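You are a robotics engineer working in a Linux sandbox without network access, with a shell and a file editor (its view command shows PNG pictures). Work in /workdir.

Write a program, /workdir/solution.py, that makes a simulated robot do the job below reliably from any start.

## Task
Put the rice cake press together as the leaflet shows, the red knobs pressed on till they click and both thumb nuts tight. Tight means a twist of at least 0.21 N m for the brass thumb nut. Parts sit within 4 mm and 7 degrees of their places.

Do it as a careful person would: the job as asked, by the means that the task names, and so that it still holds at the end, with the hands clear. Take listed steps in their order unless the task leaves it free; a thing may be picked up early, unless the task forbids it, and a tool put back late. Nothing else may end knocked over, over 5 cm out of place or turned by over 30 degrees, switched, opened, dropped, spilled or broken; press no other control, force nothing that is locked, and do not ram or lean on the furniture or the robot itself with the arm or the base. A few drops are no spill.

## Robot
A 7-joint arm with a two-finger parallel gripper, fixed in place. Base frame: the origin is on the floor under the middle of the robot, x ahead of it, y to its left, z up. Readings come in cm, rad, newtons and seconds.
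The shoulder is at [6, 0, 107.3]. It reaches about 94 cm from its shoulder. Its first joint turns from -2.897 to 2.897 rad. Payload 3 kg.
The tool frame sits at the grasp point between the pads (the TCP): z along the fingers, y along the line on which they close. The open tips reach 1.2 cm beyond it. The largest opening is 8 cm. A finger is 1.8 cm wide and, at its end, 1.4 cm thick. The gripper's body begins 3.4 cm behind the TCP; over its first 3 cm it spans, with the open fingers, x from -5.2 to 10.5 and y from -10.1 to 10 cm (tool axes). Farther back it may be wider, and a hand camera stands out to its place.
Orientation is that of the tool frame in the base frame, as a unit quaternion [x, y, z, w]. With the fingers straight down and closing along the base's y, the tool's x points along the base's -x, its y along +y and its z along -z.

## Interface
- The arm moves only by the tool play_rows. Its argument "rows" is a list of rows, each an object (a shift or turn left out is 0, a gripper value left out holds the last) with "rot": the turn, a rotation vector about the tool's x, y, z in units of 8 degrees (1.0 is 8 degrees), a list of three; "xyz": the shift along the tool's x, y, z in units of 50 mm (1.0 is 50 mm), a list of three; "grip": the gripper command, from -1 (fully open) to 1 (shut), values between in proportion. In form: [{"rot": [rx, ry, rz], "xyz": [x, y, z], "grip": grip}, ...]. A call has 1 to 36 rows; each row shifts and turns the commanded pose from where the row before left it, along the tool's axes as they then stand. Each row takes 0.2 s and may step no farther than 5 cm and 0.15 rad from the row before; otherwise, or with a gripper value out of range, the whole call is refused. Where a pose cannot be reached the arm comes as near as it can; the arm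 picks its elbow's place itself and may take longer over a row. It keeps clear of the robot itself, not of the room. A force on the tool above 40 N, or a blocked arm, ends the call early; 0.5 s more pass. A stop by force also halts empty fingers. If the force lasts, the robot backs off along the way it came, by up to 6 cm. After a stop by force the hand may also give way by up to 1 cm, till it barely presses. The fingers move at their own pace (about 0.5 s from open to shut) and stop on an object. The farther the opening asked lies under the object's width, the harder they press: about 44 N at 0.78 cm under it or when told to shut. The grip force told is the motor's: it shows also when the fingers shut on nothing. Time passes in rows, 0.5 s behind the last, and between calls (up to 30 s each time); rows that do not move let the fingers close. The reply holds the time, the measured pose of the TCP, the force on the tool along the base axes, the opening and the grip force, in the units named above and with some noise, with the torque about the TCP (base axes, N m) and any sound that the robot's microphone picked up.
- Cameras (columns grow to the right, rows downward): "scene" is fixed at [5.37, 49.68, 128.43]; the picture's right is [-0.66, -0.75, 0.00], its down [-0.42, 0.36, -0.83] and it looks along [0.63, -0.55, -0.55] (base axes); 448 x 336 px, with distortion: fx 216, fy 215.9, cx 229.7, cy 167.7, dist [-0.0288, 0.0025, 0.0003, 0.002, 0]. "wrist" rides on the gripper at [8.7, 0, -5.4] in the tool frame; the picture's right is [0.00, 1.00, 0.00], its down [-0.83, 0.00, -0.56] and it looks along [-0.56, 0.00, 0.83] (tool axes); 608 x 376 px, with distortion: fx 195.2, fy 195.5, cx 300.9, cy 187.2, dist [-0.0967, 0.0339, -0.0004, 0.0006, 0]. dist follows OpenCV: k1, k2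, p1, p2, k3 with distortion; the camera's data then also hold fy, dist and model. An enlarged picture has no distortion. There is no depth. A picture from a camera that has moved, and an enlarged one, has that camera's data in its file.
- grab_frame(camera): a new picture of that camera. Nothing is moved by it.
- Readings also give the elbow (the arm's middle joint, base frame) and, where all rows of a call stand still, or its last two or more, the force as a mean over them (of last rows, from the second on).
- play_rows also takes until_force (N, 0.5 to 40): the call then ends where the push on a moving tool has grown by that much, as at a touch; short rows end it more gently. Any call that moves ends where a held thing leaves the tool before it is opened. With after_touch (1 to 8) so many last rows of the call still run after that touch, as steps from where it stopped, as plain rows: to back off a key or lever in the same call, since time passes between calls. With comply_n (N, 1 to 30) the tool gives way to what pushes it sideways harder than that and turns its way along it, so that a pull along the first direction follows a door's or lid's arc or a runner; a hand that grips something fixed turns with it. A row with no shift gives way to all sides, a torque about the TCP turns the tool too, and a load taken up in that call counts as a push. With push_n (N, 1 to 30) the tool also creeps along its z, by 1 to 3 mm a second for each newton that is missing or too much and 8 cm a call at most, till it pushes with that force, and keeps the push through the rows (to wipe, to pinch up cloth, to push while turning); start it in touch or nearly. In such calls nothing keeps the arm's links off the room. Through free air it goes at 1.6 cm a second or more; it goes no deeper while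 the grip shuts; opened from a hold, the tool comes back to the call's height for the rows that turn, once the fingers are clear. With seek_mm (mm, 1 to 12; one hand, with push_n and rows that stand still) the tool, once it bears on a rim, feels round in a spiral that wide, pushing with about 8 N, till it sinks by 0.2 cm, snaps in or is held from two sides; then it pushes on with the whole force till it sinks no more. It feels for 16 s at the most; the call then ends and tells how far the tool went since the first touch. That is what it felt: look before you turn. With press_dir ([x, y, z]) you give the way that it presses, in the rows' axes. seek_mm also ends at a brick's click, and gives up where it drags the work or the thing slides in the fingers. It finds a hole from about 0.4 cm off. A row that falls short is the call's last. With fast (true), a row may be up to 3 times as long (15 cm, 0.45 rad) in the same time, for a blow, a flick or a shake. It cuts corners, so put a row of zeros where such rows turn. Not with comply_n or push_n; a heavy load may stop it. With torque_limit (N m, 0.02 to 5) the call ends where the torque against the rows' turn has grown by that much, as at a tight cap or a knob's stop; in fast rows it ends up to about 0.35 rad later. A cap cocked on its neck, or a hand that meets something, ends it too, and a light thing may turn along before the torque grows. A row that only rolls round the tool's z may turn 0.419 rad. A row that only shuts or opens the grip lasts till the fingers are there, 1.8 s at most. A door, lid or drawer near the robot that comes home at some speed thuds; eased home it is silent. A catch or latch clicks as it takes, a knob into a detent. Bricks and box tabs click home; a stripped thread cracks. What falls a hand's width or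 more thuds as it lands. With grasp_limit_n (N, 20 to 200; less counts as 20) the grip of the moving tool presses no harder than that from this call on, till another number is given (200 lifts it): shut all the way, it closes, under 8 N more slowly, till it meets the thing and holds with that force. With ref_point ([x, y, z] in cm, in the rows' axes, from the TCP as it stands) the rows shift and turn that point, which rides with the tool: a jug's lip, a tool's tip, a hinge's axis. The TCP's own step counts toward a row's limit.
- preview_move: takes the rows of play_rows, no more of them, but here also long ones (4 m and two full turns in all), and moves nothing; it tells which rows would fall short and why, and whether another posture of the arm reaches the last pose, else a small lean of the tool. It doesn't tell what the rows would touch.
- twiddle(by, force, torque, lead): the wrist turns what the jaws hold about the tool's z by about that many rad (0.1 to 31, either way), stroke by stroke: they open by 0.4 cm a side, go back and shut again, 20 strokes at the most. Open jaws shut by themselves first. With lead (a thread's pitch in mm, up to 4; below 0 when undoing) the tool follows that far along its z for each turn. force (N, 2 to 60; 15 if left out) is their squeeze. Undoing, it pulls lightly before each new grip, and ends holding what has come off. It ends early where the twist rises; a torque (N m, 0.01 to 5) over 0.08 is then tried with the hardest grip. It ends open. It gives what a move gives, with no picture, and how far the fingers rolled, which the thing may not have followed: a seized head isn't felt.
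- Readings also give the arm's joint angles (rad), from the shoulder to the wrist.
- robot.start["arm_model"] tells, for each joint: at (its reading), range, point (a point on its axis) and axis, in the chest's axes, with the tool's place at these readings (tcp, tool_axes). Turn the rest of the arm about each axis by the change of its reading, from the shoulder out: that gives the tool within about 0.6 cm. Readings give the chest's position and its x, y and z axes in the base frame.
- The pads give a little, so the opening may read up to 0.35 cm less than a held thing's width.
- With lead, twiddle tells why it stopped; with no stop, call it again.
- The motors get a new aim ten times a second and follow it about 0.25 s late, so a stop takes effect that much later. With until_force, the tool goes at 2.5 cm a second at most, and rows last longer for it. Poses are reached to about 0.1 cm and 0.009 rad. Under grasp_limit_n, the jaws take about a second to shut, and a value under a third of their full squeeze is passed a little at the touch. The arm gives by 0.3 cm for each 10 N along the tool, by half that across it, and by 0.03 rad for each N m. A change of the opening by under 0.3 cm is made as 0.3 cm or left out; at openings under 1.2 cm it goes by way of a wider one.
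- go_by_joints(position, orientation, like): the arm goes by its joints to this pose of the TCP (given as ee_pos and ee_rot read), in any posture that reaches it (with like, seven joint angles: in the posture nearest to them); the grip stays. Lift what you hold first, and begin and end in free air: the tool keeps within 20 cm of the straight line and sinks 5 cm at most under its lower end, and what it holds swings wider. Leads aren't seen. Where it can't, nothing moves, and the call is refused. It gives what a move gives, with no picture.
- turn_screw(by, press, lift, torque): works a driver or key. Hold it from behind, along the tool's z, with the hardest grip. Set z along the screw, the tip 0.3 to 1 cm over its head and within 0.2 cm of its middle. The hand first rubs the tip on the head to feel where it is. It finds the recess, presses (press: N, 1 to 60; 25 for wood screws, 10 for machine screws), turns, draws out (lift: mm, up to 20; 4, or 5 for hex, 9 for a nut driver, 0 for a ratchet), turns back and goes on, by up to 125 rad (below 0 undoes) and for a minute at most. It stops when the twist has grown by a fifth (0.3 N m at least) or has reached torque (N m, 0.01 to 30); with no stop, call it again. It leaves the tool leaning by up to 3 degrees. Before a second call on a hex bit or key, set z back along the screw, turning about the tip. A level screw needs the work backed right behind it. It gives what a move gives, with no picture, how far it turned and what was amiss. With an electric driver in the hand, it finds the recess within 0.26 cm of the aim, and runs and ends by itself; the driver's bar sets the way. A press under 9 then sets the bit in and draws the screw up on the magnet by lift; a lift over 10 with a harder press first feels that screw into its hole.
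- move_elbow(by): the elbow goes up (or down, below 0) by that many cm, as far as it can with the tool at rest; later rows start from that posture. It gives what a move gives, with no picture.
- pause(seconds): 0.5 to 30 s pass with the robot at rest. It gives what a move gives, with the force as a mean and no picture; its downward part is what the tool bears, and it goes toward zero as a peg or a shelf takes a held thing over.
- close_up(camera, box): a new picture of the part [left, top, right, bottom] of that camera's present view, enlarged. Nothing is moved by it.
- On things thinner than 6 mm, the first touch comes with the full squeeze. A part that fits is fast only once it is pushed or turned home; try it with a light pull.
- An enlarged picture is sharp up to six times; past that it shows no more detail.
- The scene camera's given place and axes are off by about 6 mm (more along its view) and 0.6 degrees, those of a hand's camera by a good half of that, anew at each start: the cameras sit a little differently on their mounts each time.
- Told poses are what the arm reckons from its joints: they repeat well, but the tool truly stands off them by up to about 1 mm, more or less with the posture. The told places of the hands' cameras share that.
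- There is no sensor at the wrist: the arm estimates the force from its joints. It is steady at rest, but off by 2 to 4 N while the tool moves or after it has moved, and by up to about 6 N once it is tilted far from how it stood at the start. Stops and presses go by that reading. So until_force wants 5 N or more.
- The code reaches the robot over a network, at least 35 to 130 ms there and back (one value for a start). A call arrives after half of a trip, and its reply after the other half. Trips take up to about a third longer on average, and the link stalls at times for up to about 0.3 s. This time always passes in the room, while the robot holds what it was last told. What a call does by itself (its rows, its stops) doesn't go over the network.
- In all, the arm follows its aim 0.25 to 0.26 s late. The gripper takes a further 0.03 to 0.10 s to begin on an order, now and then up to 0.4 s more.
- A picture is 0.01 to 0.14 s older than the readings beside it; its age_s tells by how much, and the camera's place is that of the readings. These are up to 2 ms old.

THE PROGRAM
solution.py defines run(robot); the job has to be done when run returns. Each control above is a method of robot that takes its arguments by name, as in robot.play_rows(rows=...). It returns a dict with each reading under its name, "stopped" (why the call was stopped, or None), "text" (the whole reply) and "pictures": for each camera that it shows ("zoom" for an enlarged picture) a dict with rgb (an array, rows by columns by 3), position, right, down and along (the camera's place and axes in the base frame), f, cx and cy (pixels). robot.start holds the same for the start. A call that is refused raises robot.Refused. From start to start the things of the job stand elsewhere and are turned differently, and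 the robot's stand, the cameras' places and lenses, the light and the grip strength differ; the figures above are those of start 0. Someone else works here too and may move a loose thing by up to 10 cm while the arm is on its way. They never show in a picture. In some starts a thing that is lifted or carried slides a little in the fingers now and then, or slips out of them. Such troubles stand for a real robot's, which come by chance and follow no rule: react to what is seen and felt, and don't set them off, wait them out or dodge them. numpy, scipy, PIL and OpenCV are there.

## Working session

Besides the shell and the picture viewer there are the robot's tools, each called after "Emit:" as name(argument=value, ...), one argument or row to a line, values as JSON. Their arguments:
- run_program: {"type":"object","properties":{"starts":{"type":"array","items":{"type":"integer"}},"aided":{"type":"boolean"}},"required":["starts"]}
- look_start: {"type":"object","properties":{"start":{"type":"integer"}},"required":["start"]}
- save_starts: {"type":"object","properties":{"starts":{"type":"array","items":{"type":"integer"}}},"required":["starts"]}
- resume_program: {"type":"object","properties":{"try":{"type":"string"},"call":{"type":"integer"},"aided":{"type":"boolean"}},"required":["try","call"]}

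Start 0 reads:
t: 0.0
ee_pos: [38.56, -31.29, 101.78]
ee_rot: [0.0, 1.0, 0.0, 0.0]
force: [0.0, 0.0, 0.0]
moment: [0.0, 0.0, 0.0]
grip_width: 8.0
finger_force: 0.0
joint angles: [-0.73, -0.22, -0.035, 2.463, -0.01, 0.899, -0.757]
elbow: [6.7, -1.0, 139.9]
chest position: [-0.0, 0.02, 107.29]
chest axes: [[1.0, -0.0002, 0.0], [0.0002, 1.0, 0.0], [0.0, 0.0, 1.0]]
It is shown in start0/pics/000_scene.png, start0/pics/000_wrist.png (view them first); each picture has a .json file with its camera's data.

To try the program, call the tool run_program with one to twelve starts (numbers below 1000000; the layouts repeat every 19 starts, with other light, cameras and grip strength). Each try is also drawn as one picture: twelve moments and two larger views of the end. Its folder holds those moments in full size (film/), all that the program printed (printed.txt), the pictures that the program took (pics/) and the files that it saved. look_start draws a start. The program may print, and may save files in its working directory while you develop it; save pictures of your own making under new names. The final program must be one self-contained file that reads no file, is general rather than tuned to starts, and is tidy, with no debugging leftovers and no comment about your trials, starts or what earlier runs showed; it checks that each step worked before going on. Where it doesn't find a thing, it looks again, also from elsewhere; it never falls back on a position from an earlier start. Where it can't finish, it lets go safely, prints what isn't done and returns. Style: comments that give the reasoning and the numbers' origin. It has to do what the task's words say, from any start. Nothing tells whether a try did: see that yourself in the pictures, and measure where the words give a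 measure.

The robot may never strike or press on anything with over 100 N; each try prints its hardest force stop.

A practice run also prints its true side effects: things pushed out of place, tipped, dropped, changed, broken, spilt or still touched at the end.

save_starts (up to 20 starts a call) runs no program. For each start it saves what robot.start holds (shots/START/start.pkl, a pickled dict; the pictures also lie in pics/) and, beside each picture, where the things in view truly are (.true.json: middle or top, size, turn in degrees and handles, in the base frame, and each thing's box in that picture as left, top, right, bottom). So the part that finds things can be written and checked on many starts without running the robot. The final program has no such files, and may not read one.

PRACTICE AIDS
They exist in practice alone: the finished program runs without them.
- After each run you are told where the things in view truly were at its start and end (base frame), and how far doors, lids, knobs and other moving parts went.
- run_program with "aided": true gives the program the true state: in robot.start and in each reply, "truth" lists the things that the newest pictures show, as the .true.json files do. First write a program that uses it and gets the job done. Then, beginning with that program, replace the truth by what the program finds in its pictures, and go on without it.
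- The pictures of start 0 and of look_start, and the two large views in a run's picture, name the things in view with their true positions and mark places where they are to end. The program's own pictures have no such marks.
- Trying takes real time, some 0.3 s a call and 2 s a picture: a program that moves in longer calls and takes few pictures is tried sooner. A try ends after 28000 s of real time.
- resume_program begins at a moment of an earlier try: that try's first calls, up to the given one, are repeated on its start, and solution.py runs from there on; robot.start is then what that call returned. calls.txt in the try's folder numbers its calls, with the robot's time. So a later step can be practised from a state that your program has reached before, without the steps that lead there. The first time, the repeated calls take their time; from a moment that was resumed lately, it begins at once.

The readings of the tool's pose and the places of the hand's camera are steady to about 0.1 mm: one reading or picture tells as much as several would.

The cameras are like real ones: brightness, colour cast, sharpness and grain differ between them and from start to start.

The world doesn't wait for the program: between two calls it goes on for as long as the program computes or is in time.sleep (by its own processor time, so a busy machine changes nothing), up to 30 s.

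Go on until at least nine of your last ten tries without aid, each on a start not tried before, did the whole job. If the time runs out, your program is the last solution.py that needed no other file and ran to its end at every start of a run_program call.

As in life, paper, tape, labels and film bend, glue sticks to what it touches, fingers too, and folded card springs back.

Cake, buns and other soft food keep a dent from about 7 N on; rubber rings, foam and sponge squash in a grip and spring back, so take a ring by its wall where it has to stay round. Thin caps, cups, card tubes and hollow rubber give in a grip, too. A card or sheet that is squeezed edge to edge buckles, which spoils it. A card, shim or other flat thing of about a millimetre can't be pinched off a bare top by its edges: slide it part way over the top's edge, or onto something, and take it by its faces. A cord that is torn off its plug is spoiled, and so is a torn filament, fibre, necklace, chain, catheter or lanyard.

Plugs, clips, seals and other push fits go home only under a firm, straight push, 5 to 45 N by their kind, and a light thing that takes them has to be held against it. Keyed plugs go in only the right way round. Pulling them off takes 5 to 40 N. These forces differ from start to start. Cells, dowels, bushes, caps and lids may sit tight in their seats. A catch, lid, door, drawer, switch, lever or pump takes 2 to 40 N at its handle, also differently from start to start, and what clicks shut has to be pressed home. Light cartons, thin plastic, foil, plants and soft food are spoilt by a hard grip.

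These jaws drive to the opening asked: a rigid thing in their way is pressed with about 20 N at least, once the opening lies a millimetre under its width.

```bash
cd /workdir; ls -laR . | head -50; cat start0/pics/*.json; nproc; free -g; python3 -c "import cv2, scipy, numpy; print(cv2.__version__, scipy.__version__, numpy.__version__)"
```

```text
.:
total 16
drwxr-xr-x  4 agent agent 4096 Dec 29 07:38 .
drwxr-xr-x 22 root  root  4096 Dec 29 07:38 ..
drwxr-xr-x  2 agent agent 4096 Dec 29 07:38 pics
drwxr-xr-x  3 agent agent 4096 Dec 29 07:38 start0

./pics:
total 8
drwxr-xr-x 2 agent agent 4096 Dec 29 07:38 .
drwxr-xr-x 4 agent agent 4096 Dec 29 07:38 ..

./start0:
total 12
drwxr-xr-x 3 agent agent 4096 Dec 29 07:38 .
drwxr-xr-x 4 agent agent 4096 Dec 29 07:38 ..
drwxr-xr-x 2 agent agent 4096 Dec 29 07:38 pics

./start0/pics:
total 524
drwxr-xr-x 2 agent agent   4096 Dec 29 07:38 .
drwxr-xr-x 3 agent agent   4096 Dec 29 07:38 ..
-rw-r--r-- 1 agent agent    271 Jan  1  1970 000_scene.json
-rw-r--r-- 1 agent agent 229736 Jan  1  1970 000_scene.png
-rw-r--r-- 1 agent agent    272 Jan  1  1970 000_wrist.json
-rw-r--r-- 1 agent agent 284757 Jan  1  1970 000_wrist.png
{"position": [5.37, 49.68, 128.43], "right": [-0.6569, -0.754, 0.0], "down": [-0.4159, 0.3623, -0.8341], "along": [0.6289, -0.548, -0.5516], "f": 216.0, "cx": 229.7, "cy": 167.7, "fy": 215.9, "dist": [-0.0288, 0.0025, 0.0003, 0.002, 0], "model": "radial", "age_s": 0.024}{"position": [29.94, -31.4, 107.16], "right": [0.0001, 1.0, 0.0004], "down": [0.8275, -0.0003, 0.5613], "along": [0.5613, 0.0003, -0.8275], "f": 195.2, "cx": 300.9, "cy": 187.2, "fy": 195.5, "dist": [-0.0967, 0.0339, -0.0004, 0.0006, 0], "model": "radial", "age_s": 0.017}2
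               total        used        free      shared  buff/cache   available
Mem:               3           0           3           0           0           3
Swap:              0           0           0
4.12.0 1.16.1 2.3.5
```

View /workdir/start0/pics/000_scene.png

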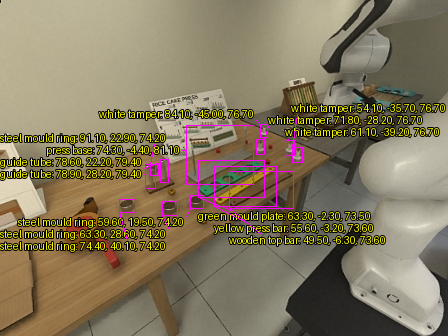

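View /workdir/start0/pics/000_wrist.png

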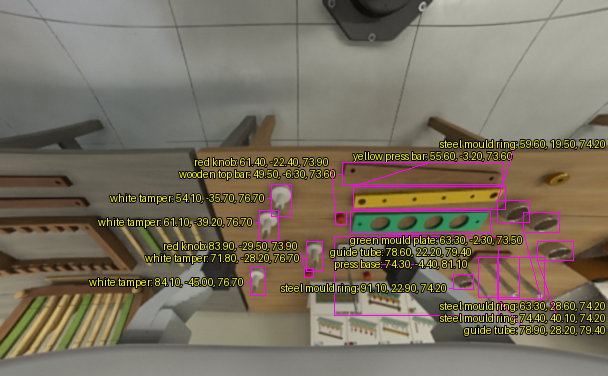

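Emit:
save_starts(
  starts=[0,1,2,3,4,5,6,7,8,9,10,11,12,13,14,15,16,17,18],
)

```text
shots/0: start.pkl, pics/000_scene.true.json, pics/000_wrist.true.json
shots/1: start.pkl, pics/000_scene.true.json, pics/000_wrist.true.json
shots/2: start.pkl, pics/000_scene.true.json, pics/000_wrist.true.json
shots/3: start.pkl, pics/000_scene.true.json, pics/000_wrist.true.json
shots/4: start.pkl, pics/000_scene.true.json, pics/000_wrist.true.json
shots/5: start.pkl, pics/000_scene.true.json, pics/000_wrist.true.json
shots/6: start.pkl, pics/000_scene.true.json, pics/000_wrist.true.json
shots/7: start.pkl, pics/000_scene.true.json, pics/000_wrist.true.json
shots/8: start.pkl, pics/000_scene.true.json, pics/000_wrist.true.json
shots/9: start.pkl, pics/000_scene.true.json, pics/000_wrist.true.json
shots/10: start.pkl, pics/000_scene.true.json, pics/000_wrist.true.json
shots/11: start.pkl, pics/000_scene.true.json, pics/000_wrist.true.json
shots/12: start.pkl, pics/000_scene.true.json, pics/000_wrist.true.json
shots/13: start.pkl, pics/000_scene.true.json, pics/000_wrist.true.json
shots/14: start.pkl, pics/000_scene.true.json, pics/000_wrist.true.json
shots/15: start.pkl, pics/000_scene.true.json, pics/000_wrist.true.json
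shots/16: start.pkl, pics/000_scene.true.json, pics/000_wrist.true.json
shots/17: start.pkl, pics/000_scene.true.json, pics/000_wrist.true.json
shots/18: start.pkl, pics/000_scene.true.json, pics/000_wrist.true.json
```

Emit:
look_start(
  start=1,
)

```text
t: 0.0
ee_pos: [43.43, 13.34, 99.87]
ee_rot: [0.0, 1.0, 0.0, 0.001]
force: [0.0, 0.0, 0.0]
moment: [0.0, 0.0, 0.0]
grip_width: 8.01
finger_force: 0.0
joint angles: [0.314, -0.358, 0.03, 2.651, 0.012, 0.846, 0.332]
elbow: [2.81, -0.79, 139.81]
chest position: [0.01, 0.02, 107.3]
chest axes: [[1.0, 0.0, 0.0], [0.0, 1.0, 0.0], [0.0, 0.0, 1.0]]
pictures: runs/002_start1/pics/000_scene.png, runs/002_start1/pics/000_wrist.png
```

```bash
cd /workdir; ls -R shots/0 runs; cat shots/0/pics/000_scene.true.json; echo; cat shots/0/pics/000_wrist.true.json; python3 -c "
import pickle
d=pickle.load(open('shots/0/start.pkl','rb'))
for k,v in d.items():
    if k=='pictures':
        for c,p in v.items(): print(c,{a:(b if a!='rgb' else b.shape) for a,b in p.items()})
    else: print(k,v)
"
```

```text
runs:
002_start1

runs/002_start1:
pics

runs/002_start1/pics:
000_scene.json
000_scene.png
000_wrist.json
000_wrist.png

shots/0:
pics
start.pkl

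shots/0/pics:
000_scene.json
000_scene.png
000_scene.true.json
000_wrist.json
000_wrist.png
000_wrist.true.json
{"time_s": 0.0, "things": [{"name": "press base", "centre": [74.3, -4.4, 81.1], "size": [35.0, 8.5, 16.2], "yaw": -88.0, "tilt": 0, "foot_top_z": [73.0, 89.2], "box": [186, 125, 253, 184]}, {"name": "green mould plate", "centre": [63.3, -2.3, 73.5], "size": [33.6, 6.0, 1.0], "yaw": 90.0, "tilt": 0, "foot_top_z": [73.0, 74.0], "box": [198, 160, 264, 197]}, {"name": "yellow press bar", "centre": [55.6, -3.2, 73.6], "size": [33.6, 3.2, 1.2], "yaw": -87.0, "tilt": 0, "foot_top_z": [73.0, 74.2], "box": [214, 166, 276, 206]}, {"name": "wooden top bar", "centre": [49.5, -6.3, 73.6], "size": [33.6, 2.4, 1.2], "yaw": -93.0, "tilt": 0, "foot_top_z": [73.0, 74.2], "box": [229, 171, 293, 208]}, {"name": "steel mould ring", "centre": [59.6, 19.5, 74.2], "size": [4.8, 4.7, 2.4], "yaw": 40.0, "tilt": 0, "foot_top_z": [73.0, 75.4], "box": [190, 195, 203, 208]}, {"name": "white tamper", "centre": [61.1, -39.2, 76.7], "size": [4.2, 4.2, 7.4], "yaw": -6.0, "tilt": 0, "foot_top_z": [73.0, 80.4], "box": [285, 140, 294, 155]}, {"name": "steel mould ring", "centre": [63.3, 28.6, 74.2], "size": [4.8, 4.7, 2.4], "yaw": -111.0, "tilt": 0, "foot_top_z": [73.0, 75.4], "box": [162, 201, 177, 215]}, {"name": "white tamper", "centre": [71.8, -28.2, 76.7], "size": [4.2, 4.2, 7.4], "yaw": 154.0, "tilt": 0, "foot_top_z": [73.0, 80.4], "box": [256, 139, 264, 154]}, {"name": "steel mould ring", "centre": [91.1, 22.9, 74.2], "size": [4.8, 4.7, 2.4], "yaw": -116.0, "tilt": 0, "foot_top_z": [73.0, 75.4], "box": [150, 164, 158, 175]}, {"name": "white tamper", "centre": [84.1, -45.0, 76.7], "size": [4.2, 4.2, 7.4], "yaw": 47.0, "tilt": 0, "foot_top_z": [73.0, 80.4], "box": [260, 124, 267, 137]}, {"name":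 "steel mould ring", "centre": [74.4, 40.1, 74.2], "size": [4.8, 4.7, 2.4], "yaw": -28.0, "tilt": 0, "foot_top_z": [73.0, 75.4], "box": [119, 199, 135, 212]}, {"name": "white tamper", "centre": [54.1, -35.7, 76.7], "size": [4.2, 4.2, 7.4], "yaw": 32.0, "tilt": 0, "foot_top_z": [73.0, 80.4], "box": [292, 147, 302, 162]}, {"name": "guide tube", "centre": [78.9, 28.2, 79.4], "size": [1.6, 1.6, 10.5], "yaw": -93.0, "tilt": 0, "foot_top_z": [74.2, 84.7], "box": [145, 164, 155, 188]}, {"name": "guide tube", "centre": [78.6, 22.2, 79.4], "size": [1.6, 1.6, 10.5], "yaw": -93.0, "tilt": 0, "foot_top_z": [74.2, 84.7], "box": [160, 159, 168, 182]}, {"name": "red knob", "centre": [83.9, -29.5, 73.9], "size": [2.2, 2.2, 1.9], "yaw": -8.0, "tilt": 0, "foot_top_z": [73.0, 74.9]}, {"name": "red knob", "centre": [61.4, -22.4, 73.9], "size": [2.2, 2.2, 1.9], "yaw": -23.0, "tilt": 0, "foot_top_z": [73.0, 74.9]}]}
{"time_s": 0.0, "things": [{"name": "press base", "centre": [74.3, -4.4, 81.1], "size": [35.0, 8.5, 16.2], "yaw": -88.0, "tilt": 0, "foot_top_z": [73.0, 89.2], "box": [334, 236, 498, 315]}, {"name": "green mould plate", "centre": [63.3, -2.3, 73.5], "size": [33.6, 6.0, 1.0], "yaw": 90.0, "tilt": 0, "foot_top_z": [73.0, 74.0], "box": [350, 211, 490, 233]}, {"name": "yellow press bar", "centre": [55.6, -3.2, 73.6], "size": [33.6, 3.2, 1.2], "yaw": -87.0, "tilt": 0, "foot_top_z": [73.0, 74.2], "box": [353, 186, 505, 209]}, {"name": "wooden top bar", "centre": [49.5, -6.3, 73.6], "size": [33.6, 2.4, 1.2], "yaw": -93.0, "tilt": 0, "foot_top_z": [73.0, 74.2], "box": [342, 162, 502, 184]}, {"name": "steel mould ring", "centre": [59.6, 19.5, 74.2], "size": [4.8, 4.7, 2.4], "yaw": 40.0, "tilt": 0, "foot_top_z": [73.0, 75.4], "box": [497, 200, 529, 222]}, {"name": "white tamper", "centre":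 [61.1, -39.2, 76.7], "size": [4.2, 4.2, 7.4], "yaw": -6.0, "tilt": 0, "foot_top_z": [73.0, 80.4], "box": [259, 210, 278, 240]}, {"name": "steel mould ring", "centre": [63.3, 28.6, 74.2], "size": [4.8, 4.7, 2.4], "yaw": -111.0, "tilt": 0, "foot_top_z": [73.0, 75.4], "box": [523, 212, 559, 232]}, {"name": "white tamper", "centre": [71.8, -28.2, 76.7], "size": [4.2, 4.2, 7.4], "yaw": 154.0, "tilt": 0, "foot_top_z": [73.0, 80.4], "box": [306, 241, 322, 271]}, {"name": "steel mould ring", "centre": [91.1, 22.9, 74.2], "size": [4.8, 4.7, 2.4], "yaw": -116.0, "tilt": 0, "foot_top_z": [73.0, 75.4], "box": [453, 274, 473, 289]}, {"name": "white tamper", "centre": [84.1, -45.0, 76.7], "size": [4.2, 4.2, 7.4], "yaw": 47.0, "tilt": 0, "foot_top_z": [73.0, 80.4], "box": [250, 267, 265, 295]}, {"name": "steel mould ring", "centre": [74.4, 40.1, 74.2], "size": [4.8, 4.7, 2.4], "yaw": -28.0, "tilt": 0, "foot_top_z": [73.0, 75.4], "box": [537, 241, 573, 260]}, {"name": "white tamper", "centre": [54.1, -35.7, 76.7], "size": [4.2, 4.2, 7.4], "yaw": 32.0, "tilt": 0, "foot_top_z": [73.0, 80.4], "box": [271, 184, 291, 216]}, {"name": "guide tube", "centre": [78.9, 28.2, 79.4], "size": [1.6, 1.6, 10.5], "yaw": -93.0, "tilt": 0, "foot_top_z": [74.2, 84.7], "box": [497, 257, 544, 299]}, {"name": "guide tube", "centre": [78.6, 22.2, 79.4], "size": [1.6, 1.6, 10.5], "yaw": -93.0, "tilt": 0, "foot_top_z": [74.2, 84.7], "box": [478, 257, 519, 297]}, {"name": "red knob", "centre": [83.9, -29.5, 73.9], "size": [2.2, 2.2, 1.9], "yaw": -8.0, "tilt": 0, "foot_top_z": [73.0, 74.9], "box": [304, 268, 313, 277]}, {"name": "red knob", "centre": [61.4, -22.4, 73.9], "size": [2.2, 2.2, 1.9], "yaw": -23.0, "tilt": 0, "foot_top_z": [73.0, 74.9], "box": [335, 212, 346, 224]}]}stopped None
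text t: 0.0
ee_pos: [38.56, -31.29, 101.78]
ee_rot: [0.0, 1.0, 0.0, 0.0]
force: [0.0, 0.0, 0.0]
moment: [0.0, 0.0, 0.0]
grip_width: 8.0
finger_force: 0.0
joint angles: [-0.73, -0.22, -0.035, 2.463, -0.01, 0.899, -0.757]
elbow: [6.7, -1.0, 139.9]
chest position: [-0.0, 0.02, 107.29]
chest axes: [[1.0, -0.0002, 0.0], [0.0002, 1.0, 0.0], [0.0, 0.0, 1.0]]
t 0.0
ee_pos [38.56, -31.29, 101.78]
ee_rot [0.0, 1.0, 0.0, 0.0]
force [0.0, 0.0, 0.0]
moment [0.0, 0.0, 0.0]
grip_width 8.0
finger_force 0.0
joint angles [-0.73, -0.22, -0.035, 2.463, -0.01, 0.899, -0.757]
elbow [6.7, -1.0, 139.9]
chest position [-0.0, 0.02, 107.29]
chest axes [[1.0, -0.0002, 0.0], [0.0002, 1.0, 0.0], [0.0, 0.0, 1.0]]
scene {'position': array([  5.37,  49.68, 128.43]), 'right': array([-0.6569, -0.754 ,  0.    ]), 'down': array([-0.4159,  0.3623, -0.8341]), 'along': array([ 0.6289, -0.548 , -0.5516]), 'f': 216.0, 'cx': 229.7, 'cy': 167.7, 'fy': 215.9, 'dist': array([-0.0288,  0.0025,  0.0003,  0.002 ,  0.    ]), 'model': 'radial', 'age_s': 0.024, 'rgb': (336, 448, 3)}
wrist {'position': array([ 29.94, -31.4 , 107.16]), 'right': array([1.e-04, 1.e+00, 4.e-04]), 'down': array([ 8.275e-01, -3.000e-04,  5.613e-01]), 'along': array([ 5.613e-01,  3.000e-04, -8.275e-01]), 'f': 195.2, 'cx': 300.9, 'cy': 187.2, 'fy': 195.5, 'dist': array([-0.0967,  0.0339, -0.0004,  0.0006,  0.    ]), 'model': 'radial', 'age_s': 0.017, 'rgb': (376, 608, 3)}
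arm_model {'at': [-0.72937, -0.21974, -0.03578, 2.46301, -0.00977, 0.89815, -0.758], 'range': [[-2.86234, 2.86234], [-1.72788, 1.72788], [-2.86234, 2.86234], [0.10472, 3.03687], [-2.86234, 2.86234], [-0.57596, 3.12414], [-3.64774, 2.07694]], 'point': [[6.0, 0.0, 0.0], [6.0, 0.0, 0.0], [0.86, 4.59, 30.84], [6.67, -0.99, 32.64], [32.16, -25.23, 15.17], [32.16, -25.23, 15.17], [38.55, -31.28, 4.47]], 'axis': [[0.0, 0.0, 1.0], [0.6664, 0.7456, 0.0], [-0.1625, 0.1452, 0.976], [0.6919, 0.7219, 0.0078], [0.5681, -0.5377, -0.623], [0.6875, 0.7262, 0.0001], [0.0002, 0.0, -1.0]], 'slides': [False, False, False, False, False, False, False], 'tcp': [38.55, -31.28, -5.53], 'tool_axes': [[-1.0, 0.0001, -0.0002], [0.0001, 1.0, 0.0], [0.0002, 0.0, -1.0]]}
```

View /workdir/runs/002_start1/pics/000_scene.png

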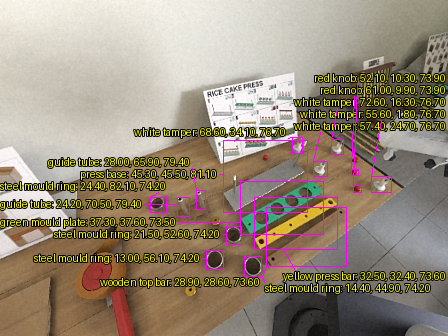

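View /workdir/runs/002_start1/pics/000_wrist.png

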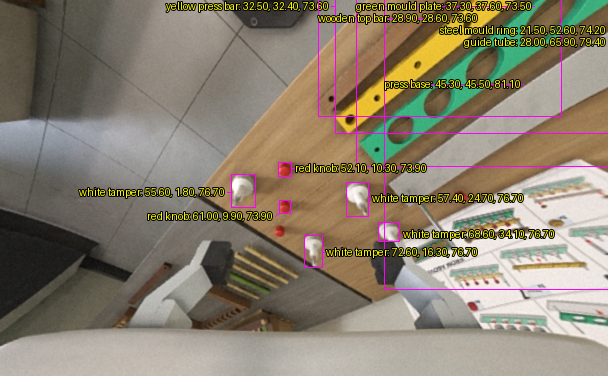

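```bash
cd /workdir; mkdir -p dev v; cat > dev/montage0.py <<'E'
import pickle, numpy as np, cv2, json
from PIL import Image
ims=[];ims2=[]
for s in range(19):
    d=pickle.load(open(f'shots/{s}/start.pkl','rb'))
    a=d['pictures']['scene']['rgb']; b=d['pictures']['wrist']['rgb']
    print(s,a.shape,b.shape,d['ee_pos'],d['ee_rot'],d['pictures']['scene']['position'],d['pictures']['scene']['f'],d['pictures']['wrist']['f'],d['pictures']['wrist']['position']-np.array(d['ee_pos']),d['pictures']['wrist']['along'],d['chest position'])
    a=cv2.resize(a,(448,336)).copy(); cv2.putText(a,str(s),(5,25),0,1,(255,0,0),2)
    ims.append(a)
ims.append(ims[0]*0)
Image.fromarray(np.vstack([np.hstack(ims[i*4:i*4+4]) for i in range(5)])).save('v/m0.png')
for s in range(19):
    th={}
    for c in ('scene','wrist'):
        for t in json.load(open(f'shots/{s}/pics/000_{c}.true.json'))['things']:
            th[(t['name'],tuple(t['centre']))]=t
    print('---',s)
    by={}
    for k,t in sorted(th.items()): by.setdefault(t['name'],[]).append((t['centre'],t['yaw'],t['size']))
    for n,l in by.items(): print('  ',n,l[0][2],[(x[0],x[1]) for x in l])
E
python3 dev/montage0.py
```

```text
0 (336, 448, 3) (376, 608, 3) [38.56, -31.29, 101.78] [0.0, 1.0, 0.0, 0.0] [  5.37  49.68 128.43] 216.0 195.2 [-8.62 -0.11  5.38] [ 5.613e-01  3.000e-04 -8.275e-01] [-0.0, 0.02, 107.29]
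1 (336, 448, 3) (376, 608, 3) [43.43, 13.34, 99.87] [0.0, 1.0, 0.0, 0.001] [  5.35  50.1  129.25] 167.8 195.2 [-8.6   0.09  5.34] [ 5.654e-01  5.000e-04 -8.248e-01] [0.01, 0.02, 107.3]
2 (336, 448, 3) (376, 608, 3) [36.64, 31.87, 104.36] [0.0, 1.0, 0.0, 0.001] [ 39.91 -49.54 128.4 ] 222.7 195.2 [-8.61  0.1   5.38] [ 0.564  -0.0014 -0.8258] [-0.0, 0.02, 107.31]
3 (336, 448, 3) (376, 608, 3) [47.22, -4.52, 97.79] [0.0, 1.0, 0.0, 0.0] [  5.32  64.74 128.33] 189.9 195.2 [-8.68  0.13  5.39] [ 5.622e-01 -3.000e-04 -8.270e-01] [0.0, -0.01, 107.31]
4 (336, 448, 3) (376, 608, 3) [39.09, 40.07, 98.6] [0.001, 1.0, 0.0, 0.0] [ 39.78 -49.5  144.54] 167.8 195.2 [-8.59  0.1   5.38] [ 5.621e-01 -2.000e-04 -8.271e-01] [-0.01, 0.0, 107.31]
5 (336, 448, 3) (376, 608, 3) [38.71, -21.62, 103.14] [0.0, 1.0, 0.0, 0.0] [ 22.07 -64.64 128.29] 188.0 195.2 [-8.72 -0.06  5.37] [ 5.642e-01 -7.000e-04 -8.256e-01] [-0.0, -0.02, 107.3]
6 (336, 448, 3) (376, 608, 3) [-1.46, 41.04, 101.91] [0.0, 1.0, 0.0, 0.0] [ 39.75 -49.57 144.44] 191.9 195.2 [-8.68 -0.11  5.37] [ 0.5621  0.0012 -0.827 ] [-0.01, 0.01, 107.3]
7 (336, 448, 3) (376, 608, 3) [39.4, 28.93, 107.99] [0.0, 1.0, 0.0, 0.0] [ 22.11  64.83 144.21] 167.8 195.2 [-8.56 -0.01  5.35] [ 5.614e-01 -1.000e-04 -8.276e-01] [0.02, -0.0, 107.3]
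8 (336, 448, 3) (376, 608, 3) [48.42, 7.46, 105.22] [0.0, 1.0, 0.0, 0.0] [  5.31  50.02 128.26] 167.8 195.2 [-8.61 -0.04  5.36] [ 5.619e-01  2.000e-04 -8.272e-01] [0.0, -0.01, 107.3]
9 (336, 448, 3) (376, 608, 3) [38.27, 15.68, 104.2] [0.0, 1.0, 0.0, 0.0] [ 21.99 -64.5  128.46] 243.9 195.2 [-8.8   0.03  5.38] [ 0.5623 -0.0016 -0.827 ] [-0.01, -0.0, 107.29]
10 (336, 448, 3) (376, 608, 3) [-9.23, 48.73, 103.55] [0.0, 1.0, 0.0, 0.0] [ 21.91  64.87 144.19] 214.3 195.2 [-8.74  0.    5.38] [ 5.627e-01  2.000e-04 -8.267e-01] [-0.0, 0.01, 107.33]
11 (336, 448, 3) (376, 608, 3) [14.12, 39.9, 99.28] [-0.001, 1.0, 0.0, 0.0] [ 39.99  49.91 128.17] 178.5 195.2 [-8.63 -0.12  5.36] [ 5.620e-01  1.000e-04 -8.272e-01] [0.01, 0.0, 107.31]
12 (336, 448, 3) (376, 608, 3) [38.28, 40.87, 99.66] [0.0, 1.0, 0.0, 0.0] [ 22.21 -49.61 144.37] 238.9 195.2 [-8.7   0.11  5.33] [ 5.634e-01 -3.000e-04 -8.261e-01] [-0.0, 0.01, 107.31]
13 (336, 448, 3) (376, 608, 3) [26.98, 45.87, 106.11] [-0.001, 1.0, 0.0, 0.0] [ 39.93  64.75 128.23] 177.3 195.2 [-8.56  0.06  5.37] [ 0.5615 -0.0009 -0.8274] [-0.01, -0.0, 107.31]
14 (336, 448, 3) (376, 608, 3) [46.31, 30.16, 106.27] [0.0, 1.0, 0.0, 0.0] [ 22.07  64.68 128.27] 167.8 195.2 [-8.76  0.    5.34] [ 5.620e-01  4.000e-04 -8.272e-01] [-0.0, -0.0, 107.3]
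15 (336, 448, 3) (376, 608, 3) [47.84, 8.19, 105.46] [0.001, 1.0, 0.001, -0.001] [ 40.3  -49.72 144.34] 186.5 195.2 [-8.64  0.09  5.36] [ 0.5614 -0.0013 -0.8276] [0.01, -0.0, 107.29]
16 (336, 448, 3) (376, 608, 3) [3.74, 43.92, 97.44] [0.0, 1.0, 0.0, 0.0] [ 22.04  64.77 144.22] 186.8 195.2 [-8.66  0.1   5.36] [ 0.5631  0.     -0.8265] [0.0, -0.0, 107.29]
17 (336, 448, 3) (376, 608, 3) [21.8, 31.45, 105.36] [0.0, 1.0, 0.0, 0.0] [ 40.11 -64.56 144.38] 205.7 195.2 [-8.54  0.02  5.35] [ 0.5625 -0.0027 -0.8268] [0.0, -0.0, 107.3]
18 (336, 448, 3) (376, 608, 3) [33.87, 44.57, 107.91] [-0.001, 1.0, 0.0, 0.0] [  5.11  64.77 128.22] 167.8 195.2 [-8.65 -0.14  5.35] [ 5.609e-01  3.000e-04 -8.279e-01] [-0.0, 0.0, 107.3]
--- 0
   green mould plate [33.6, 6.0, 1.0] [([63.3, -2.3, 73.5], 90.0)]
   guide tube [1.6, 1.6, 10.5] [([78.6, 22.2, 79.4], -93.0), ([78.9, 28.2, 79.4], -93.0)]
   press base [35.0, 8.5, 16.2] [([74.3, -4.4, 81.1], -88.0)]
   red knob [2.2, 2.2, 1.9] [([61.4, -22.4, 73.9], -23.0), ([83.9, -29.5, 73.9], -8.0)]
   steel mould ring [4.8, 4.7, 2.4] [([59.6, 19.5, 74.2], 40.0), ([63.3, 28.6, 74.2], -111.0), ([74.4, 40.1, 74.2], -28.0), ([91.1, 22.9, 74.2], -116.0)]
   white tamper [4.2, 4.2, 7.4] [([54.1, -35.7, 76.7], 32.0), ([61.1, -39.2, 76.7], -6.0), ([71.8, -28.2, 76.7], 154.0), ([84.1, -45.0, 76.7], 47.0)]
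   wooden top bar [33.6, 2.4, 1.2] [([49.5, -6.3, 73.6], -93.0)]
   yellow press bar [33.6, 3.2, 1.2] [([55.6, -3.2, 73.6], -87.0)]
--- 1
   green mould plate [33.6, 6.0, 1.0] [([37.3, 37.6, 73.5], -45.0)]
   guide tube [1.6, 1.6, 10.5] [([24.2, 70.5, 79.4], -50.0), ([28.0, 65.9, 79.4], -50.0)]
   press base [35.0, 8.5, 16.2] [([45.3, 45.5, 81.1], 137.0)]
   red knob [2.2, 2.2, 1.9] [([52.1, 10.3, 73.9], 103.0), ([61.0, 9.9, 73.9], 76.0)]
   steel mould ring [4.8, 4.7, 2.4] [([13.0, 56.1, 74.2], 79.0), ([14.4, 44.9, 74.2], -25.0), ([21.5, 52.6, 74.2], 127.0), ([24.4, 82.1, 74.2], 71.0)]
   white tamper [4.2, 4.2, 7.4] [([55.6, 1.8, 76.7], -139.0), ([57.4, 24.7, 76.7], 96.0), ([68.6, 34.1, 76.7], -109.0), ([72.6, 16.3, 76.7], 76.0)]
   wooden top bar [33.6, 2.4, 1.2] [([28.9, 28.6, 73.6], -45.0)]
   yellow press bar [33.6, 3.2, 1.2] [([32.5, 32.4, 73.6], -47.0)]
--- 2
   green mould plate [33.6, 6.0, 1.0] [([38.9, 30.4, 73.5], -45.0)]
   guide tube [1.6, 1.6, 10.5] [([33.0, 70.2, 79.4], -67.0), ([35.4, 64.6, 79.4], -67.0)]
   press base [35.0, 8.5, 16.2] [([47.1, 35.8, 81.1], -42.0)]
   red knob [2.2, 2.2, 1.9] [([46.5, 9.0, 73.9], -71.0), ([69.9, 18.3, 73.9], -154.0)]
   steel mould ring [4.8, 4.7, 2.4] [([9.3, 55.5, 74.2], -131.0), ([15.9, 66.2, 74.2], -45.0), ([20.5, 60.3, 74.2], 68.0), ([25.4, 50.6, 74.2], 23.0)]
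   white tamper [4.2, 4.2, 7.4] [([52.9, 6.2, 76.7], 179.0), ([57.1, 12.1, 76.7], 145.0), ([58.5, -1.7, 76.7], -65.0), ([73.7, 8.3, 76.7], -84.0)]
   wooden top bar [33.6, 2.4, 1.2] [([28.1, 19.7, 73.6], -44.0)]
   yellow press bar [33.6, 3.2, 1.2] [([27.3, 31.0, 73.6], -43.0)]
--- 3
   green mould plate [33.6, 6.0, 1.0] [([60.4, 3.0, 73.5], -89.0)]
   guide tube [1.6, 1.6, 10.5] [([63.0, 34.8, 79.4], -97.0), ([63.8, 40.7, 79.4], -97.0)]
   press base [35.0, 8.5, 16.2] [([70.6, 8.0, 81.1], -93.0)]
   red knob [2.2, 2.2, 1.9] [([61.2, -17.7, 73.9], -168.0), ([79.1, 6.8, 73.9], 51.0)]
   steel mould ring [4.8, 4.7, 2.4] [([44.5, 48.3, 74.2], 48.0), ([49.7, 32.4, 74.2], 19.0), ([58.0, 51.9, 74.2], -58.0), ([67.9, 48.9, 74.2], -85.0)]
   white tamper [4.2, 4.2, 7.4] [([45.4, -14.9, 76.7], -135.0), ([52.0, -32.4, 76.7], -159.0), ([59.3, -33.1, 76.7], -10.0), ([74.5, -28.0, 76.7], 173.0)]
   wooden top bar [33.6, 2.4, 1.2] [([44.5, 6.9, 73.6], -88.0)]
   yellow press bar [33.6, 3.2, 1.2] [([52.7, 9.4, 73.6], -94.0)]
--- 4
   green mould plate [33.6, 6.0, 1.0] [([45.3, 30.1, 73.5], -46.0)]
   guide tube [1.6, 1.6, 10.5] [([28.9, 62.9, 79.4], -38.0), ([33.6, 59.2, 79.4], -38.0)]
   press base [35.0, 8.5, 16.2] [([47.7, 42.0, 81.1], -44.0)]
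   red knob [2.2, 2.2, 1.9] [([69.6, 33.4, 73.9], 129.0), ([74.0, 11.7, 73.9], -69.0)]
   steel mould ring [4.8, 4.7, 2.4] [([13.1, 58.7, 74.2], 103.0), ([19.5, 70.0, 74.2], -69.0), ([29.3, 45.5, 74.2], 19.0), ([36.4, 73.1, 74.2], 176.0)]
   white tamper [4.2, 4.2, 7.4] [([49.7, 12.7, 76.7], -68.0), ([64.0, 13.7, 76.7], 87.0), ([69.8, 6.7, 76.7], 16.0), ([76.7, 18.7, 76.7], -152.0)]
   wooden top bar [33.6, 2.4, 1.2] [([30.1, 25.7, 73.6], -41.0)]
   yellow press bar [33.6, 3.2, 1.2] [([35.5, 28.7, 73.6], -44.0)]
--- 5
   green mould plate [33.6, 6.0, 1.0] [([46.0, -25.9, 73.5], -136.0)]
   guide tube [1.6, 1.6, 10.5] [([74.1, -18.2, 79.4], -120.0), ([77.1, -13.0, 79.4], -120.0)]
   press base [35.0, 8.5, 16.2] [([53.8, -32.8, 81.1], -135.0)]
   red knob [2.2, 2.2, 1.9] [([24.0, -60.9, 73.9], -152.0), ([43.1, -52.5, 73.9], -94.0)]
   steel mould ring [4.8, 4.7, 2.4] [([60.0, -8.1, 74.2], -62.0), ([72.5, 0.3, 74.2], -129.0), ([74.6, 11.0, 74.2], 80.0), ([91.5, -10.2, 74.2], 21.0)]
   white tamper [4.2, 4.2, 7.4] [([4.1, -39.6, 76.7], -119.0), ([14.4, -42.5, 76.7], -107.0), ([16.3, -31.2, 76.7], 90.0), ([27.4, -41.5, 76.7], -26.0)]
   wooden top bar [33.6, 2.4, 1.2] [([37.5, -14.1, 73.6], -129.0)]
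   yellow press bar [33.6, 3.2, 1.2] [([38.8, -22.4, 73.6], -134.0)]
--- 6
   green mould plate [33.6, 6.0, 1.0] [([44.6, 38.5, 73.5], -45.0)]
   guide tube [1.6, 1.6, 10.5] [([34.7, 76.7, 79.4], -36.0), ([39.5, 73.1, 79.4], -36.0)]
   press base [35.0, 8.5, 16.2] [([50.9, 48.2, 81.1], -49.0)]
   red knob [2.2, 2.2, 1.9] [([64.7, 47.2, 73.9], -108.0), ([65.4, 23.1, 73.9], -110.0)]
   steel mould ring [4.8, 4.7, 2.4] [([11.8, 57.6, 74.2], 66.0), ([18.6, 44.0, 74.2], 179.0), ([24.1, 59.6, 74.2], 24.0), ([31.2, 64.9, 74.2], -27.0)]
   white tamper [4.2, 4.2, 7.4] [([54.8, 12.8, 76.7], -50.0), ([59.3, 5.2, 76.7], -65.0), ([70.5, 5.3, 76.7], 43.0), ([70.5, 27.1, 76.7], 135.0)]
   wooden top bar [33.6, 2.4, 1.2] [([35.3, 29.4, 73.6], -46.0)]
   yellow press bar [33.6, 3.2, 1.2] [([41.5, 31.5, 73.6], -42.0)]
--- 7
   green mould plate [33.6, 6.0, 1.0] [([23.4, 45.6, 73.5], -43.0)]
   guide tube [1.6, 1.6, 10.5] [([13.4, 83.6, 79.4], -73.0), ([15.2, 77.9, 79.4], -73.0)]
   press base [35.0, 8.5, 16.2] [([31.1, 52.3, 81.1], -47.0)]
   red knob [2.2, 2.2, 1.9] [([39.2, 29.7, 73.9], 122.0), ([46.1, 25.9, 73.9], 64.0)]
   steel mould ring [4.8, 4.7, 2.4] [([-15.1, 68.3, 74.2], -98.0), ([-2.6, 82.3, 74.2], 54.0), ([2.6, 53.9, 74.2], 104.0), ([9.1, 70.1, 74.2], -166.0)]
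   white tamper [4.2, 4.2, 7.4] [([38.3, 16.3, 76.7], 144.0), ([46.5, 8.4, 76.7], -67.0), ([49.0, 34.9, 76.7], -72.0), ([55.3, 19.4, 76.7], -53.0)]
   wooden top bar [33.6, 2.4, 1.2] [([17.3, 31.2, 73.6], -44.0)]
   yellow press bar [33.6, 3.2, 1.2] [([19.4, 38.0, 73.6], -46.0)]
--- 8
   green mould plate [33.6, 6.0, 1.0] [([41.6, 42.8, 73.5], 134.0)]
   guide tube [1.6, 1.6, 10.5] [([27.6, 69.9, 79.4], -51.0), ([31.3, 65.2, 79.4], -51.0)]
   press base [35.0, 8.5, 16.2] [([67.9, 31.4, 81.1], -45.0)]
   red knob [2.2, 2.2, 1.9] [([74.8, 39.3, 73.9], 88.0), ([79.1, 41.8, 73.9], 15.0)]
   steel mould ring [4.8, 4.7, 2.4] [([11.8, 69.6, 74.2], -167.0), ([18.9, 64.3, 74.2], 179.0), ([25.6, 56.6, 74.2], -132.0), ([33.0, 76.3, 74.2], 163.0)]
   white tamper [4.2, 4.2, 7.4] [([52.9, 20.7, 76.7], -37.0), ([58.4, 7.8, 76.7], -66.0), ([66.4, 15.8, 76.7], -29.0), ([74.1, 12.6, 76.7], 30.0)]
   wooden top bar [33.6, 2.4, 1.2] [([32.1, 31.7, 73.6], -44.0)]
   yellow press bar [33.6, 3.2, 1.2] [([37.5, 35.0, 73.6], -42.0)]
--- 9
   green mould plate [33.6, 6.0, 1.0] [([49.7, 43.3, 73.5], -47.0)]
   guide tube [1.6, 1.6, 10.5] [([32.2, 80.7, 79.4], -23.0), ([37.8, 78.3, 79.4], -23.0)]
   press base [35.0, 8.5, 16.2] [([53.6, 53.5, 81.1], -45.0)]
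   red knob [2.2, 2.2, 1.9] [([55.6, 62.9, 73.9], -152.0), ([70.1, 20.7, 73.9], 150.0)]
   steel mould ring [4.8, 4.7, 2.4] [([16.7, 75.5, 74.2], 118.0), ([18.0, 64.0, 74.2], 146.0), ([24.1, 52.4, 74.2], -34.0), ([35.1, 59.1, 74.2], 116.0)]
   white tamper [4.2, 4.2, 7.4] [([59.8, 16.2, 76.7], 24.0), ([67.0, 27.9, 76.7], -89.0), ([74.6, 31.8, 76.7], -117.0), ([81.0, 45.7, 76.7], 2.0)]
   wooden top bar [33.6, 2.4, 1.2] [([38.6, 31.6, 73.6], -45.0)]
   yellow press bar [33.6, 3.2, 1.2] [([43.8, 37.8, 73.6], -41.0)]
--- 10
   green mould plate [33.6, 6.0, 1.0] [([27.5, 41.2, 73.5], -44.0)]
   guide tube [1.6, 1.6, 10.5] [([13.0, 70.6, 79.4], -56.0), ([16.4, 65.7, 79.4], -56.0)]
   press base [35.0, 8.5, 16.2] [([36.2, 48.3, 81.1], -40.0)]
   red knob [2.2, 2.2, 1.9] [([40.9, 17.1, 73.9], 5.0), ([61.2, 42.2, 73.9], 79.0)]
   steel mould ring [4.8, 4.7, 2.4] [([-1.4, 68.1, 74.2], 106.0), ([3.9, 73.7, 74.2], -59.0), ([6.1, 50.7, 74.2], 101.0), ([19.3, 82.3, 74.2], 46.0)]
   white tamper [4.2, 4.2, 7.4] [([33.9, 15.0, 76.7], -39.0), ([45.6, 5.2, 76.7], 0.0), ([52.0, 26.5, 76.7], -126.0), ([53.6, 18.2, 76.7], -17.0)]
   wooden top bar [33.6, 2.4, 1.2] [([19.2, 30.2, 73.6], -44.0)]
   yellow press bar [33.6, 3.2, 1.2] [([26.2, 33.3, 73.6], -45.0)]
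--- 11
   green mould plate [33.6, 6.0, 1.0] [([45.5, 46.1, 73.5], 143.0)]
   guide tube [1.6, 1.6, 10.5] [([24.9, 74.4, 79.4], -67.0), ([27.2, 68.9, 79.4], -67.0)]
   press base [35.0, 8.5, 16.2] [([51.2, 59.8, 81.1], -39.0)]
   red knob [2.2, 2.2, 1.9] [([65.4, 40.9, 73.9], -69.0), ([69.8, 28.8, 73.9], 2.0)]
   steel mould ring [4.8, 4.7, 2.4] [([5.1, 64.6, 74.2], -8.0), ([14.0, 76.8, 74.2], -37.0), ([21.2, 61.1, 74.2], -158.0), ([28.4, 83.8, 74.2], 89.0)]
   white tamper [4.2, 4.2, 7.4] [([52.6, 18.3, 76.7], -140.0), ([60.2, 15.3, 76.7], 117.0), ([60.2, 30.7, 76.7], -43.0), ([75.3, 25.1, 76.7], 41.0)]
   wooden top bar [33.6, 2.4, 1.2] [([33.3, 38.2, 73.6], -45.0)]
   yellow press bar [33.6, 3.2, 1.2] [([36.6, 41.9, 73.6], -45.0)]
--- 12
   green mould plate [33.6, 6.0, 1.0] [([54.0, 9.0, 73.5], -90.0)]
   guide tube [1.6, 1.6, 10.5] [([60.8, 32.9, 79.4], -99.0), ([61.7, 38.8, 79.4], -99.0)]
   press base [35.0, 8.5, 16.2] [([67.2, 8.3, 81.1], -101.0)]
   red knob [2.2, 2.2, 1.9] [([52.8, -22.8, 73.9], -126.0), ([72.1, -18.2, 73.9], 146.0)]
   steel mould ring [4.8, 4.7, 2.4] [([39.7, 30.7, 74.2], 162.0), ([40.6, 47.9, 74.2], 87.0), ([48.4, 30.7, 74.2], -91.0), ([49.7, 44.3, 74.2], -11.0)]
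   white tamper [4.2, 4.2, 7.4] [([46.5, -13.7, 76.7], 123.0), ([52.6, -30.1, 76.7], 113.0), ([63.3, -27.3, 76.7], 173.0), ([64.0, -14.4, 76.7], 53.0)]
   wooden top bar [33.6, 2.4, 1.2] [([38.8, 5.6, 73.6], -88.0)]
   yellow press bar [33.6, 3.2, 1.2] [([45.4, 8.0, 73.6], -91.0)]
--- 13
   green mould plate [33.6, 6.0, 1.0] [([38.7, 29.7, 73.5], -48.0)]
   guide tube [1.6, 1.6, 10.5] [([22.3, 58.6, 79.4], -13.0), ([28.1, 57.2, 79.4], -13.0)]
   press base [35.0, 8.5, 16.2] [([45.3, 38.5, 81.1], -42.0)]
   red knob [2.2, 2.2, 1.9] [([54.3, 6.8, 73.9], -149.0), ([56.1, 19.0, 73.9], 107.0)]
   steel mould ring [4.8, 4.7, 2.4] [([3.1, 46.6, 74.2], -162.0), ([10.1, 54.5, 74.2], 140.0), ([12.3, 37.7, 74.2], -161.0), ([18.4, 49.2, 74.2], -15.0)]
   white tamper [4.2, 4.2, 7.4] [([52.3, 12.7, 76.7], 137.0), ([59.0, 3.9, 76.7], -40.0), ([64.9, 18.2, 76.7], 81.0), ([70.6, 9.2, 76.7], 52.0)]
   wooden top bar [33.6, 2.4, 1.2] [([28.8, 20.9, 73.6], -49.0)]
   yellow press bar [33.6, 3.2, 1.2] [([33.4, 24.9, 73.6], -45.0)]
--- 14
   green mould plate [33.6, 6.0, 1.0] [([52.8, 24.1, 73.5], -46.0)]
   guide tube [1.6, 1.6, 10.5] [([40.9, 54.6, 79.4], -42.0), ([45.4, 50.6, 79.4], -42.0)]
   press base [35.0, 8.5, 16.2] [([60.9, 29.7, 81.1], -43.0)]
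   red knob [2.2, 2.2, 1.9] [([57.9, -2.1, 73.9], 175.0), ([82.4, 18.2, 73.9], 68.0)]
   steel mould ring [4.8, 4.7, 2.4] [([13.9, 48.0, 74.2], 99.0), ([30.5, 44.8, 74.2], -124.0), ([36.6, 39.9, 74.2], -42.0), ([43.0, 68.3, 74.2], -30.0)]
   white tamper [4.2, 4.2, 7.4] [([66.4, -2.5, 76.7], 51.0), ([79.3, 8.0, 76.7], 119.0), ([87.1, 4.2, 76.7], 140.0), ([87.8, 13.2, 76.7], -110.0)]
   wooden top bar [33.6, 2.4, 1.2] [([33.7, 21.1, 73.6], -46.0)]
   yellow press bar [33.6, 3.2, 1.2] [([51.7, 14.1, 73.6], -50.0)]
--- 15
   green mould plate [33.6, 6.0, 1.0] [([60.9, 3.0, 73.5], -93.0)]
   guide tube [1.6, 1.6, 10.5] [([69.4, 34.4, 79.4], -89.0), ([69.5, 28.4, 79.4], -89.0)]
   press base [35.0, 8.5, 16.2] [([71.8, -1.9, 81.1], -93.0)]
   red knob [2.2, 2.2, 1.9] [([63.0, -18.1, 73.9], 17.0), ([78.6, -29.9, 73.9], 78.0)]
   steel mould ring [4.8, 4.7, 2.4] [([46.3, 41.0, 74.2], -60.0), ([61.4, 44.3, 74.2], -22.0), ([76.9, 47.7, 74.2], -140.0), ([82.5, 34.3, 74.2], 77.0)]
   white tamper [4.2, 4.2, 7.4] [([44.3, -18.4, 76.7], 46.0), ([49.4, -29.5, 76.7], 61.0), ([55.5, -19.8, 76.7], 57.0), ([85.1, -31.8, 76.7], 139.0)]
   wooden top bar [33.6, 2.4, 1.2] [([45.7, 4.8, 73.6], -88.0)]
   yellow press bar [33.6, 3.2, 1.2] [([52.0, 3.9, 73.6], -92.0)]
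--- 16
   green mould plate [33.6, 6.0, 1.0] [([41.0, 35.0, 73.5], 134.0)]
   guide tube [1.6, 1.6, 10.5] [([27.4, 69.0, 79.4], -48.0), ([31.5, 64.6, 79.4], -48.0)]
   press base [35.0, 8.5, 16.2] [([47.0, 43.6, 81.1], -44.0)]
   red knob [2.2, 2.2, 1.9] [([52.3, 51.4, 73.9], -178.0), ([64.7, 38.4, 73.9], -11.0)]
   steel mould ring [4.8, 4.7, 2.4] [([4.8, 67.1, 74.2], -131.0), ([10.2, 57.6, 74.2], -146.0), ([16.6, 70.6, 74.2], 123.0), ([36.7, 78.0, 74.2], -152.0)]
   white tamper [4.2, 4.2, 7.4] [([61.6, 8.1, 76.7], -149.0), ([66.4, 24.7, 76.7], 151.0), ([70.4, 14.9, 76.7], -38.0), ([75.3, 29.0, 76.7], 136.0)]
   wooden top bar [33.6, 2.4, 1.2] [([22.6, 31.7, 73.6], -47.0)]
   yellow press bar [33.6, 3.2, 1.2] [([34.9, 29.8, 73.6], -48.0)]
--- 17
   green mould plate [33.6, 6.0, 1.0] [([60.2, 6.8, 73.5], -95.0)]
   guide tube [1.6, 1.6, 10.5] [([73.1, 32.1, 79.4], -102.0), ([74.3, 37.9, 79.4], -102.0)]
   press base [35.0, 8.5, 16.2] [([73.2, 5.0, 81.1], -93.0)]
   red knob [2.2, 2.2, 1.9] [([41.7, -15.8, 73.9], -128.0), ([67.3, -16.9, 73.9], 147.0)]
   steel mould ring [4.8, 4.7, 2.4] [([50.8, 27.4, 74.2], -146.0), ([54.9, 44.9, 74.2], -86.0), ([64.2, 29.1, 74.2], -166.0), ([86.7, 32.7, 74.2], -52.0)]
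   white tamper [4.2, 4.2, 7.4] [([53.1, -29.1, 76.7], -58.0), ([58.6, -22.0, 76.7], 100.0), ([68.5, -24.8, 76.7], -141.0), ([81.8, -24.8, 76.7], 68.0)]
   wooden top bar [33.6, 2.4, 1.2] [([44.0, 4.8, 73.6], -89.0)]
   yellow press bar [33.6, 3.2, 1.2] [([51.7, 4.6, 73.6], -87.0)]
--- 18
   green mould plate [33.6, 6.0, 1.0] [([34.1, 42.8, 73.5], -46.0)]
   guide tube [1.6, 1.6, 10.5] [([21.9, 76.5, 79.4], -47.0), ([26.0, 72.1, 79.4], -47.0)]
   press base [35.0, 8.5, 16.2] [([42.7, 53.1, 81.1], -38.0)]
   red knob [2.2, 2.2, 1.9] [([78.9, 38.1, 73.9], 115.0), ([83.1, 28.8, 73.9], 86.0)]
   steel mould ring [4.8, 4.7, 2.4] [([-1.4, 59.0, 74.2], -135.0), ([4.8, 50.8, 74.2], -164.0), ([6.5, 63.1, 74.2], -102.0), ([9.5, 79.5, 74.2], 64.0)]
   white tamper [4.2, 4.2, 7.4] [([43.8, 12.0, 76.7], 50.0), ([48.4, 27.2, 76.7], 121.0), ([61.5, 14.9, 76.7], -83.0), ([68.3, 33.6, 76.7], 109.0)]
   wooden top bar [33.6, 2.4, 1.2] [([21.9, 36.0, 73.6], -46.0)]
   yellow press bar [33.6, 3.2, 1.2] [([36.1, 31.2, 73.6], -46.0)]
```

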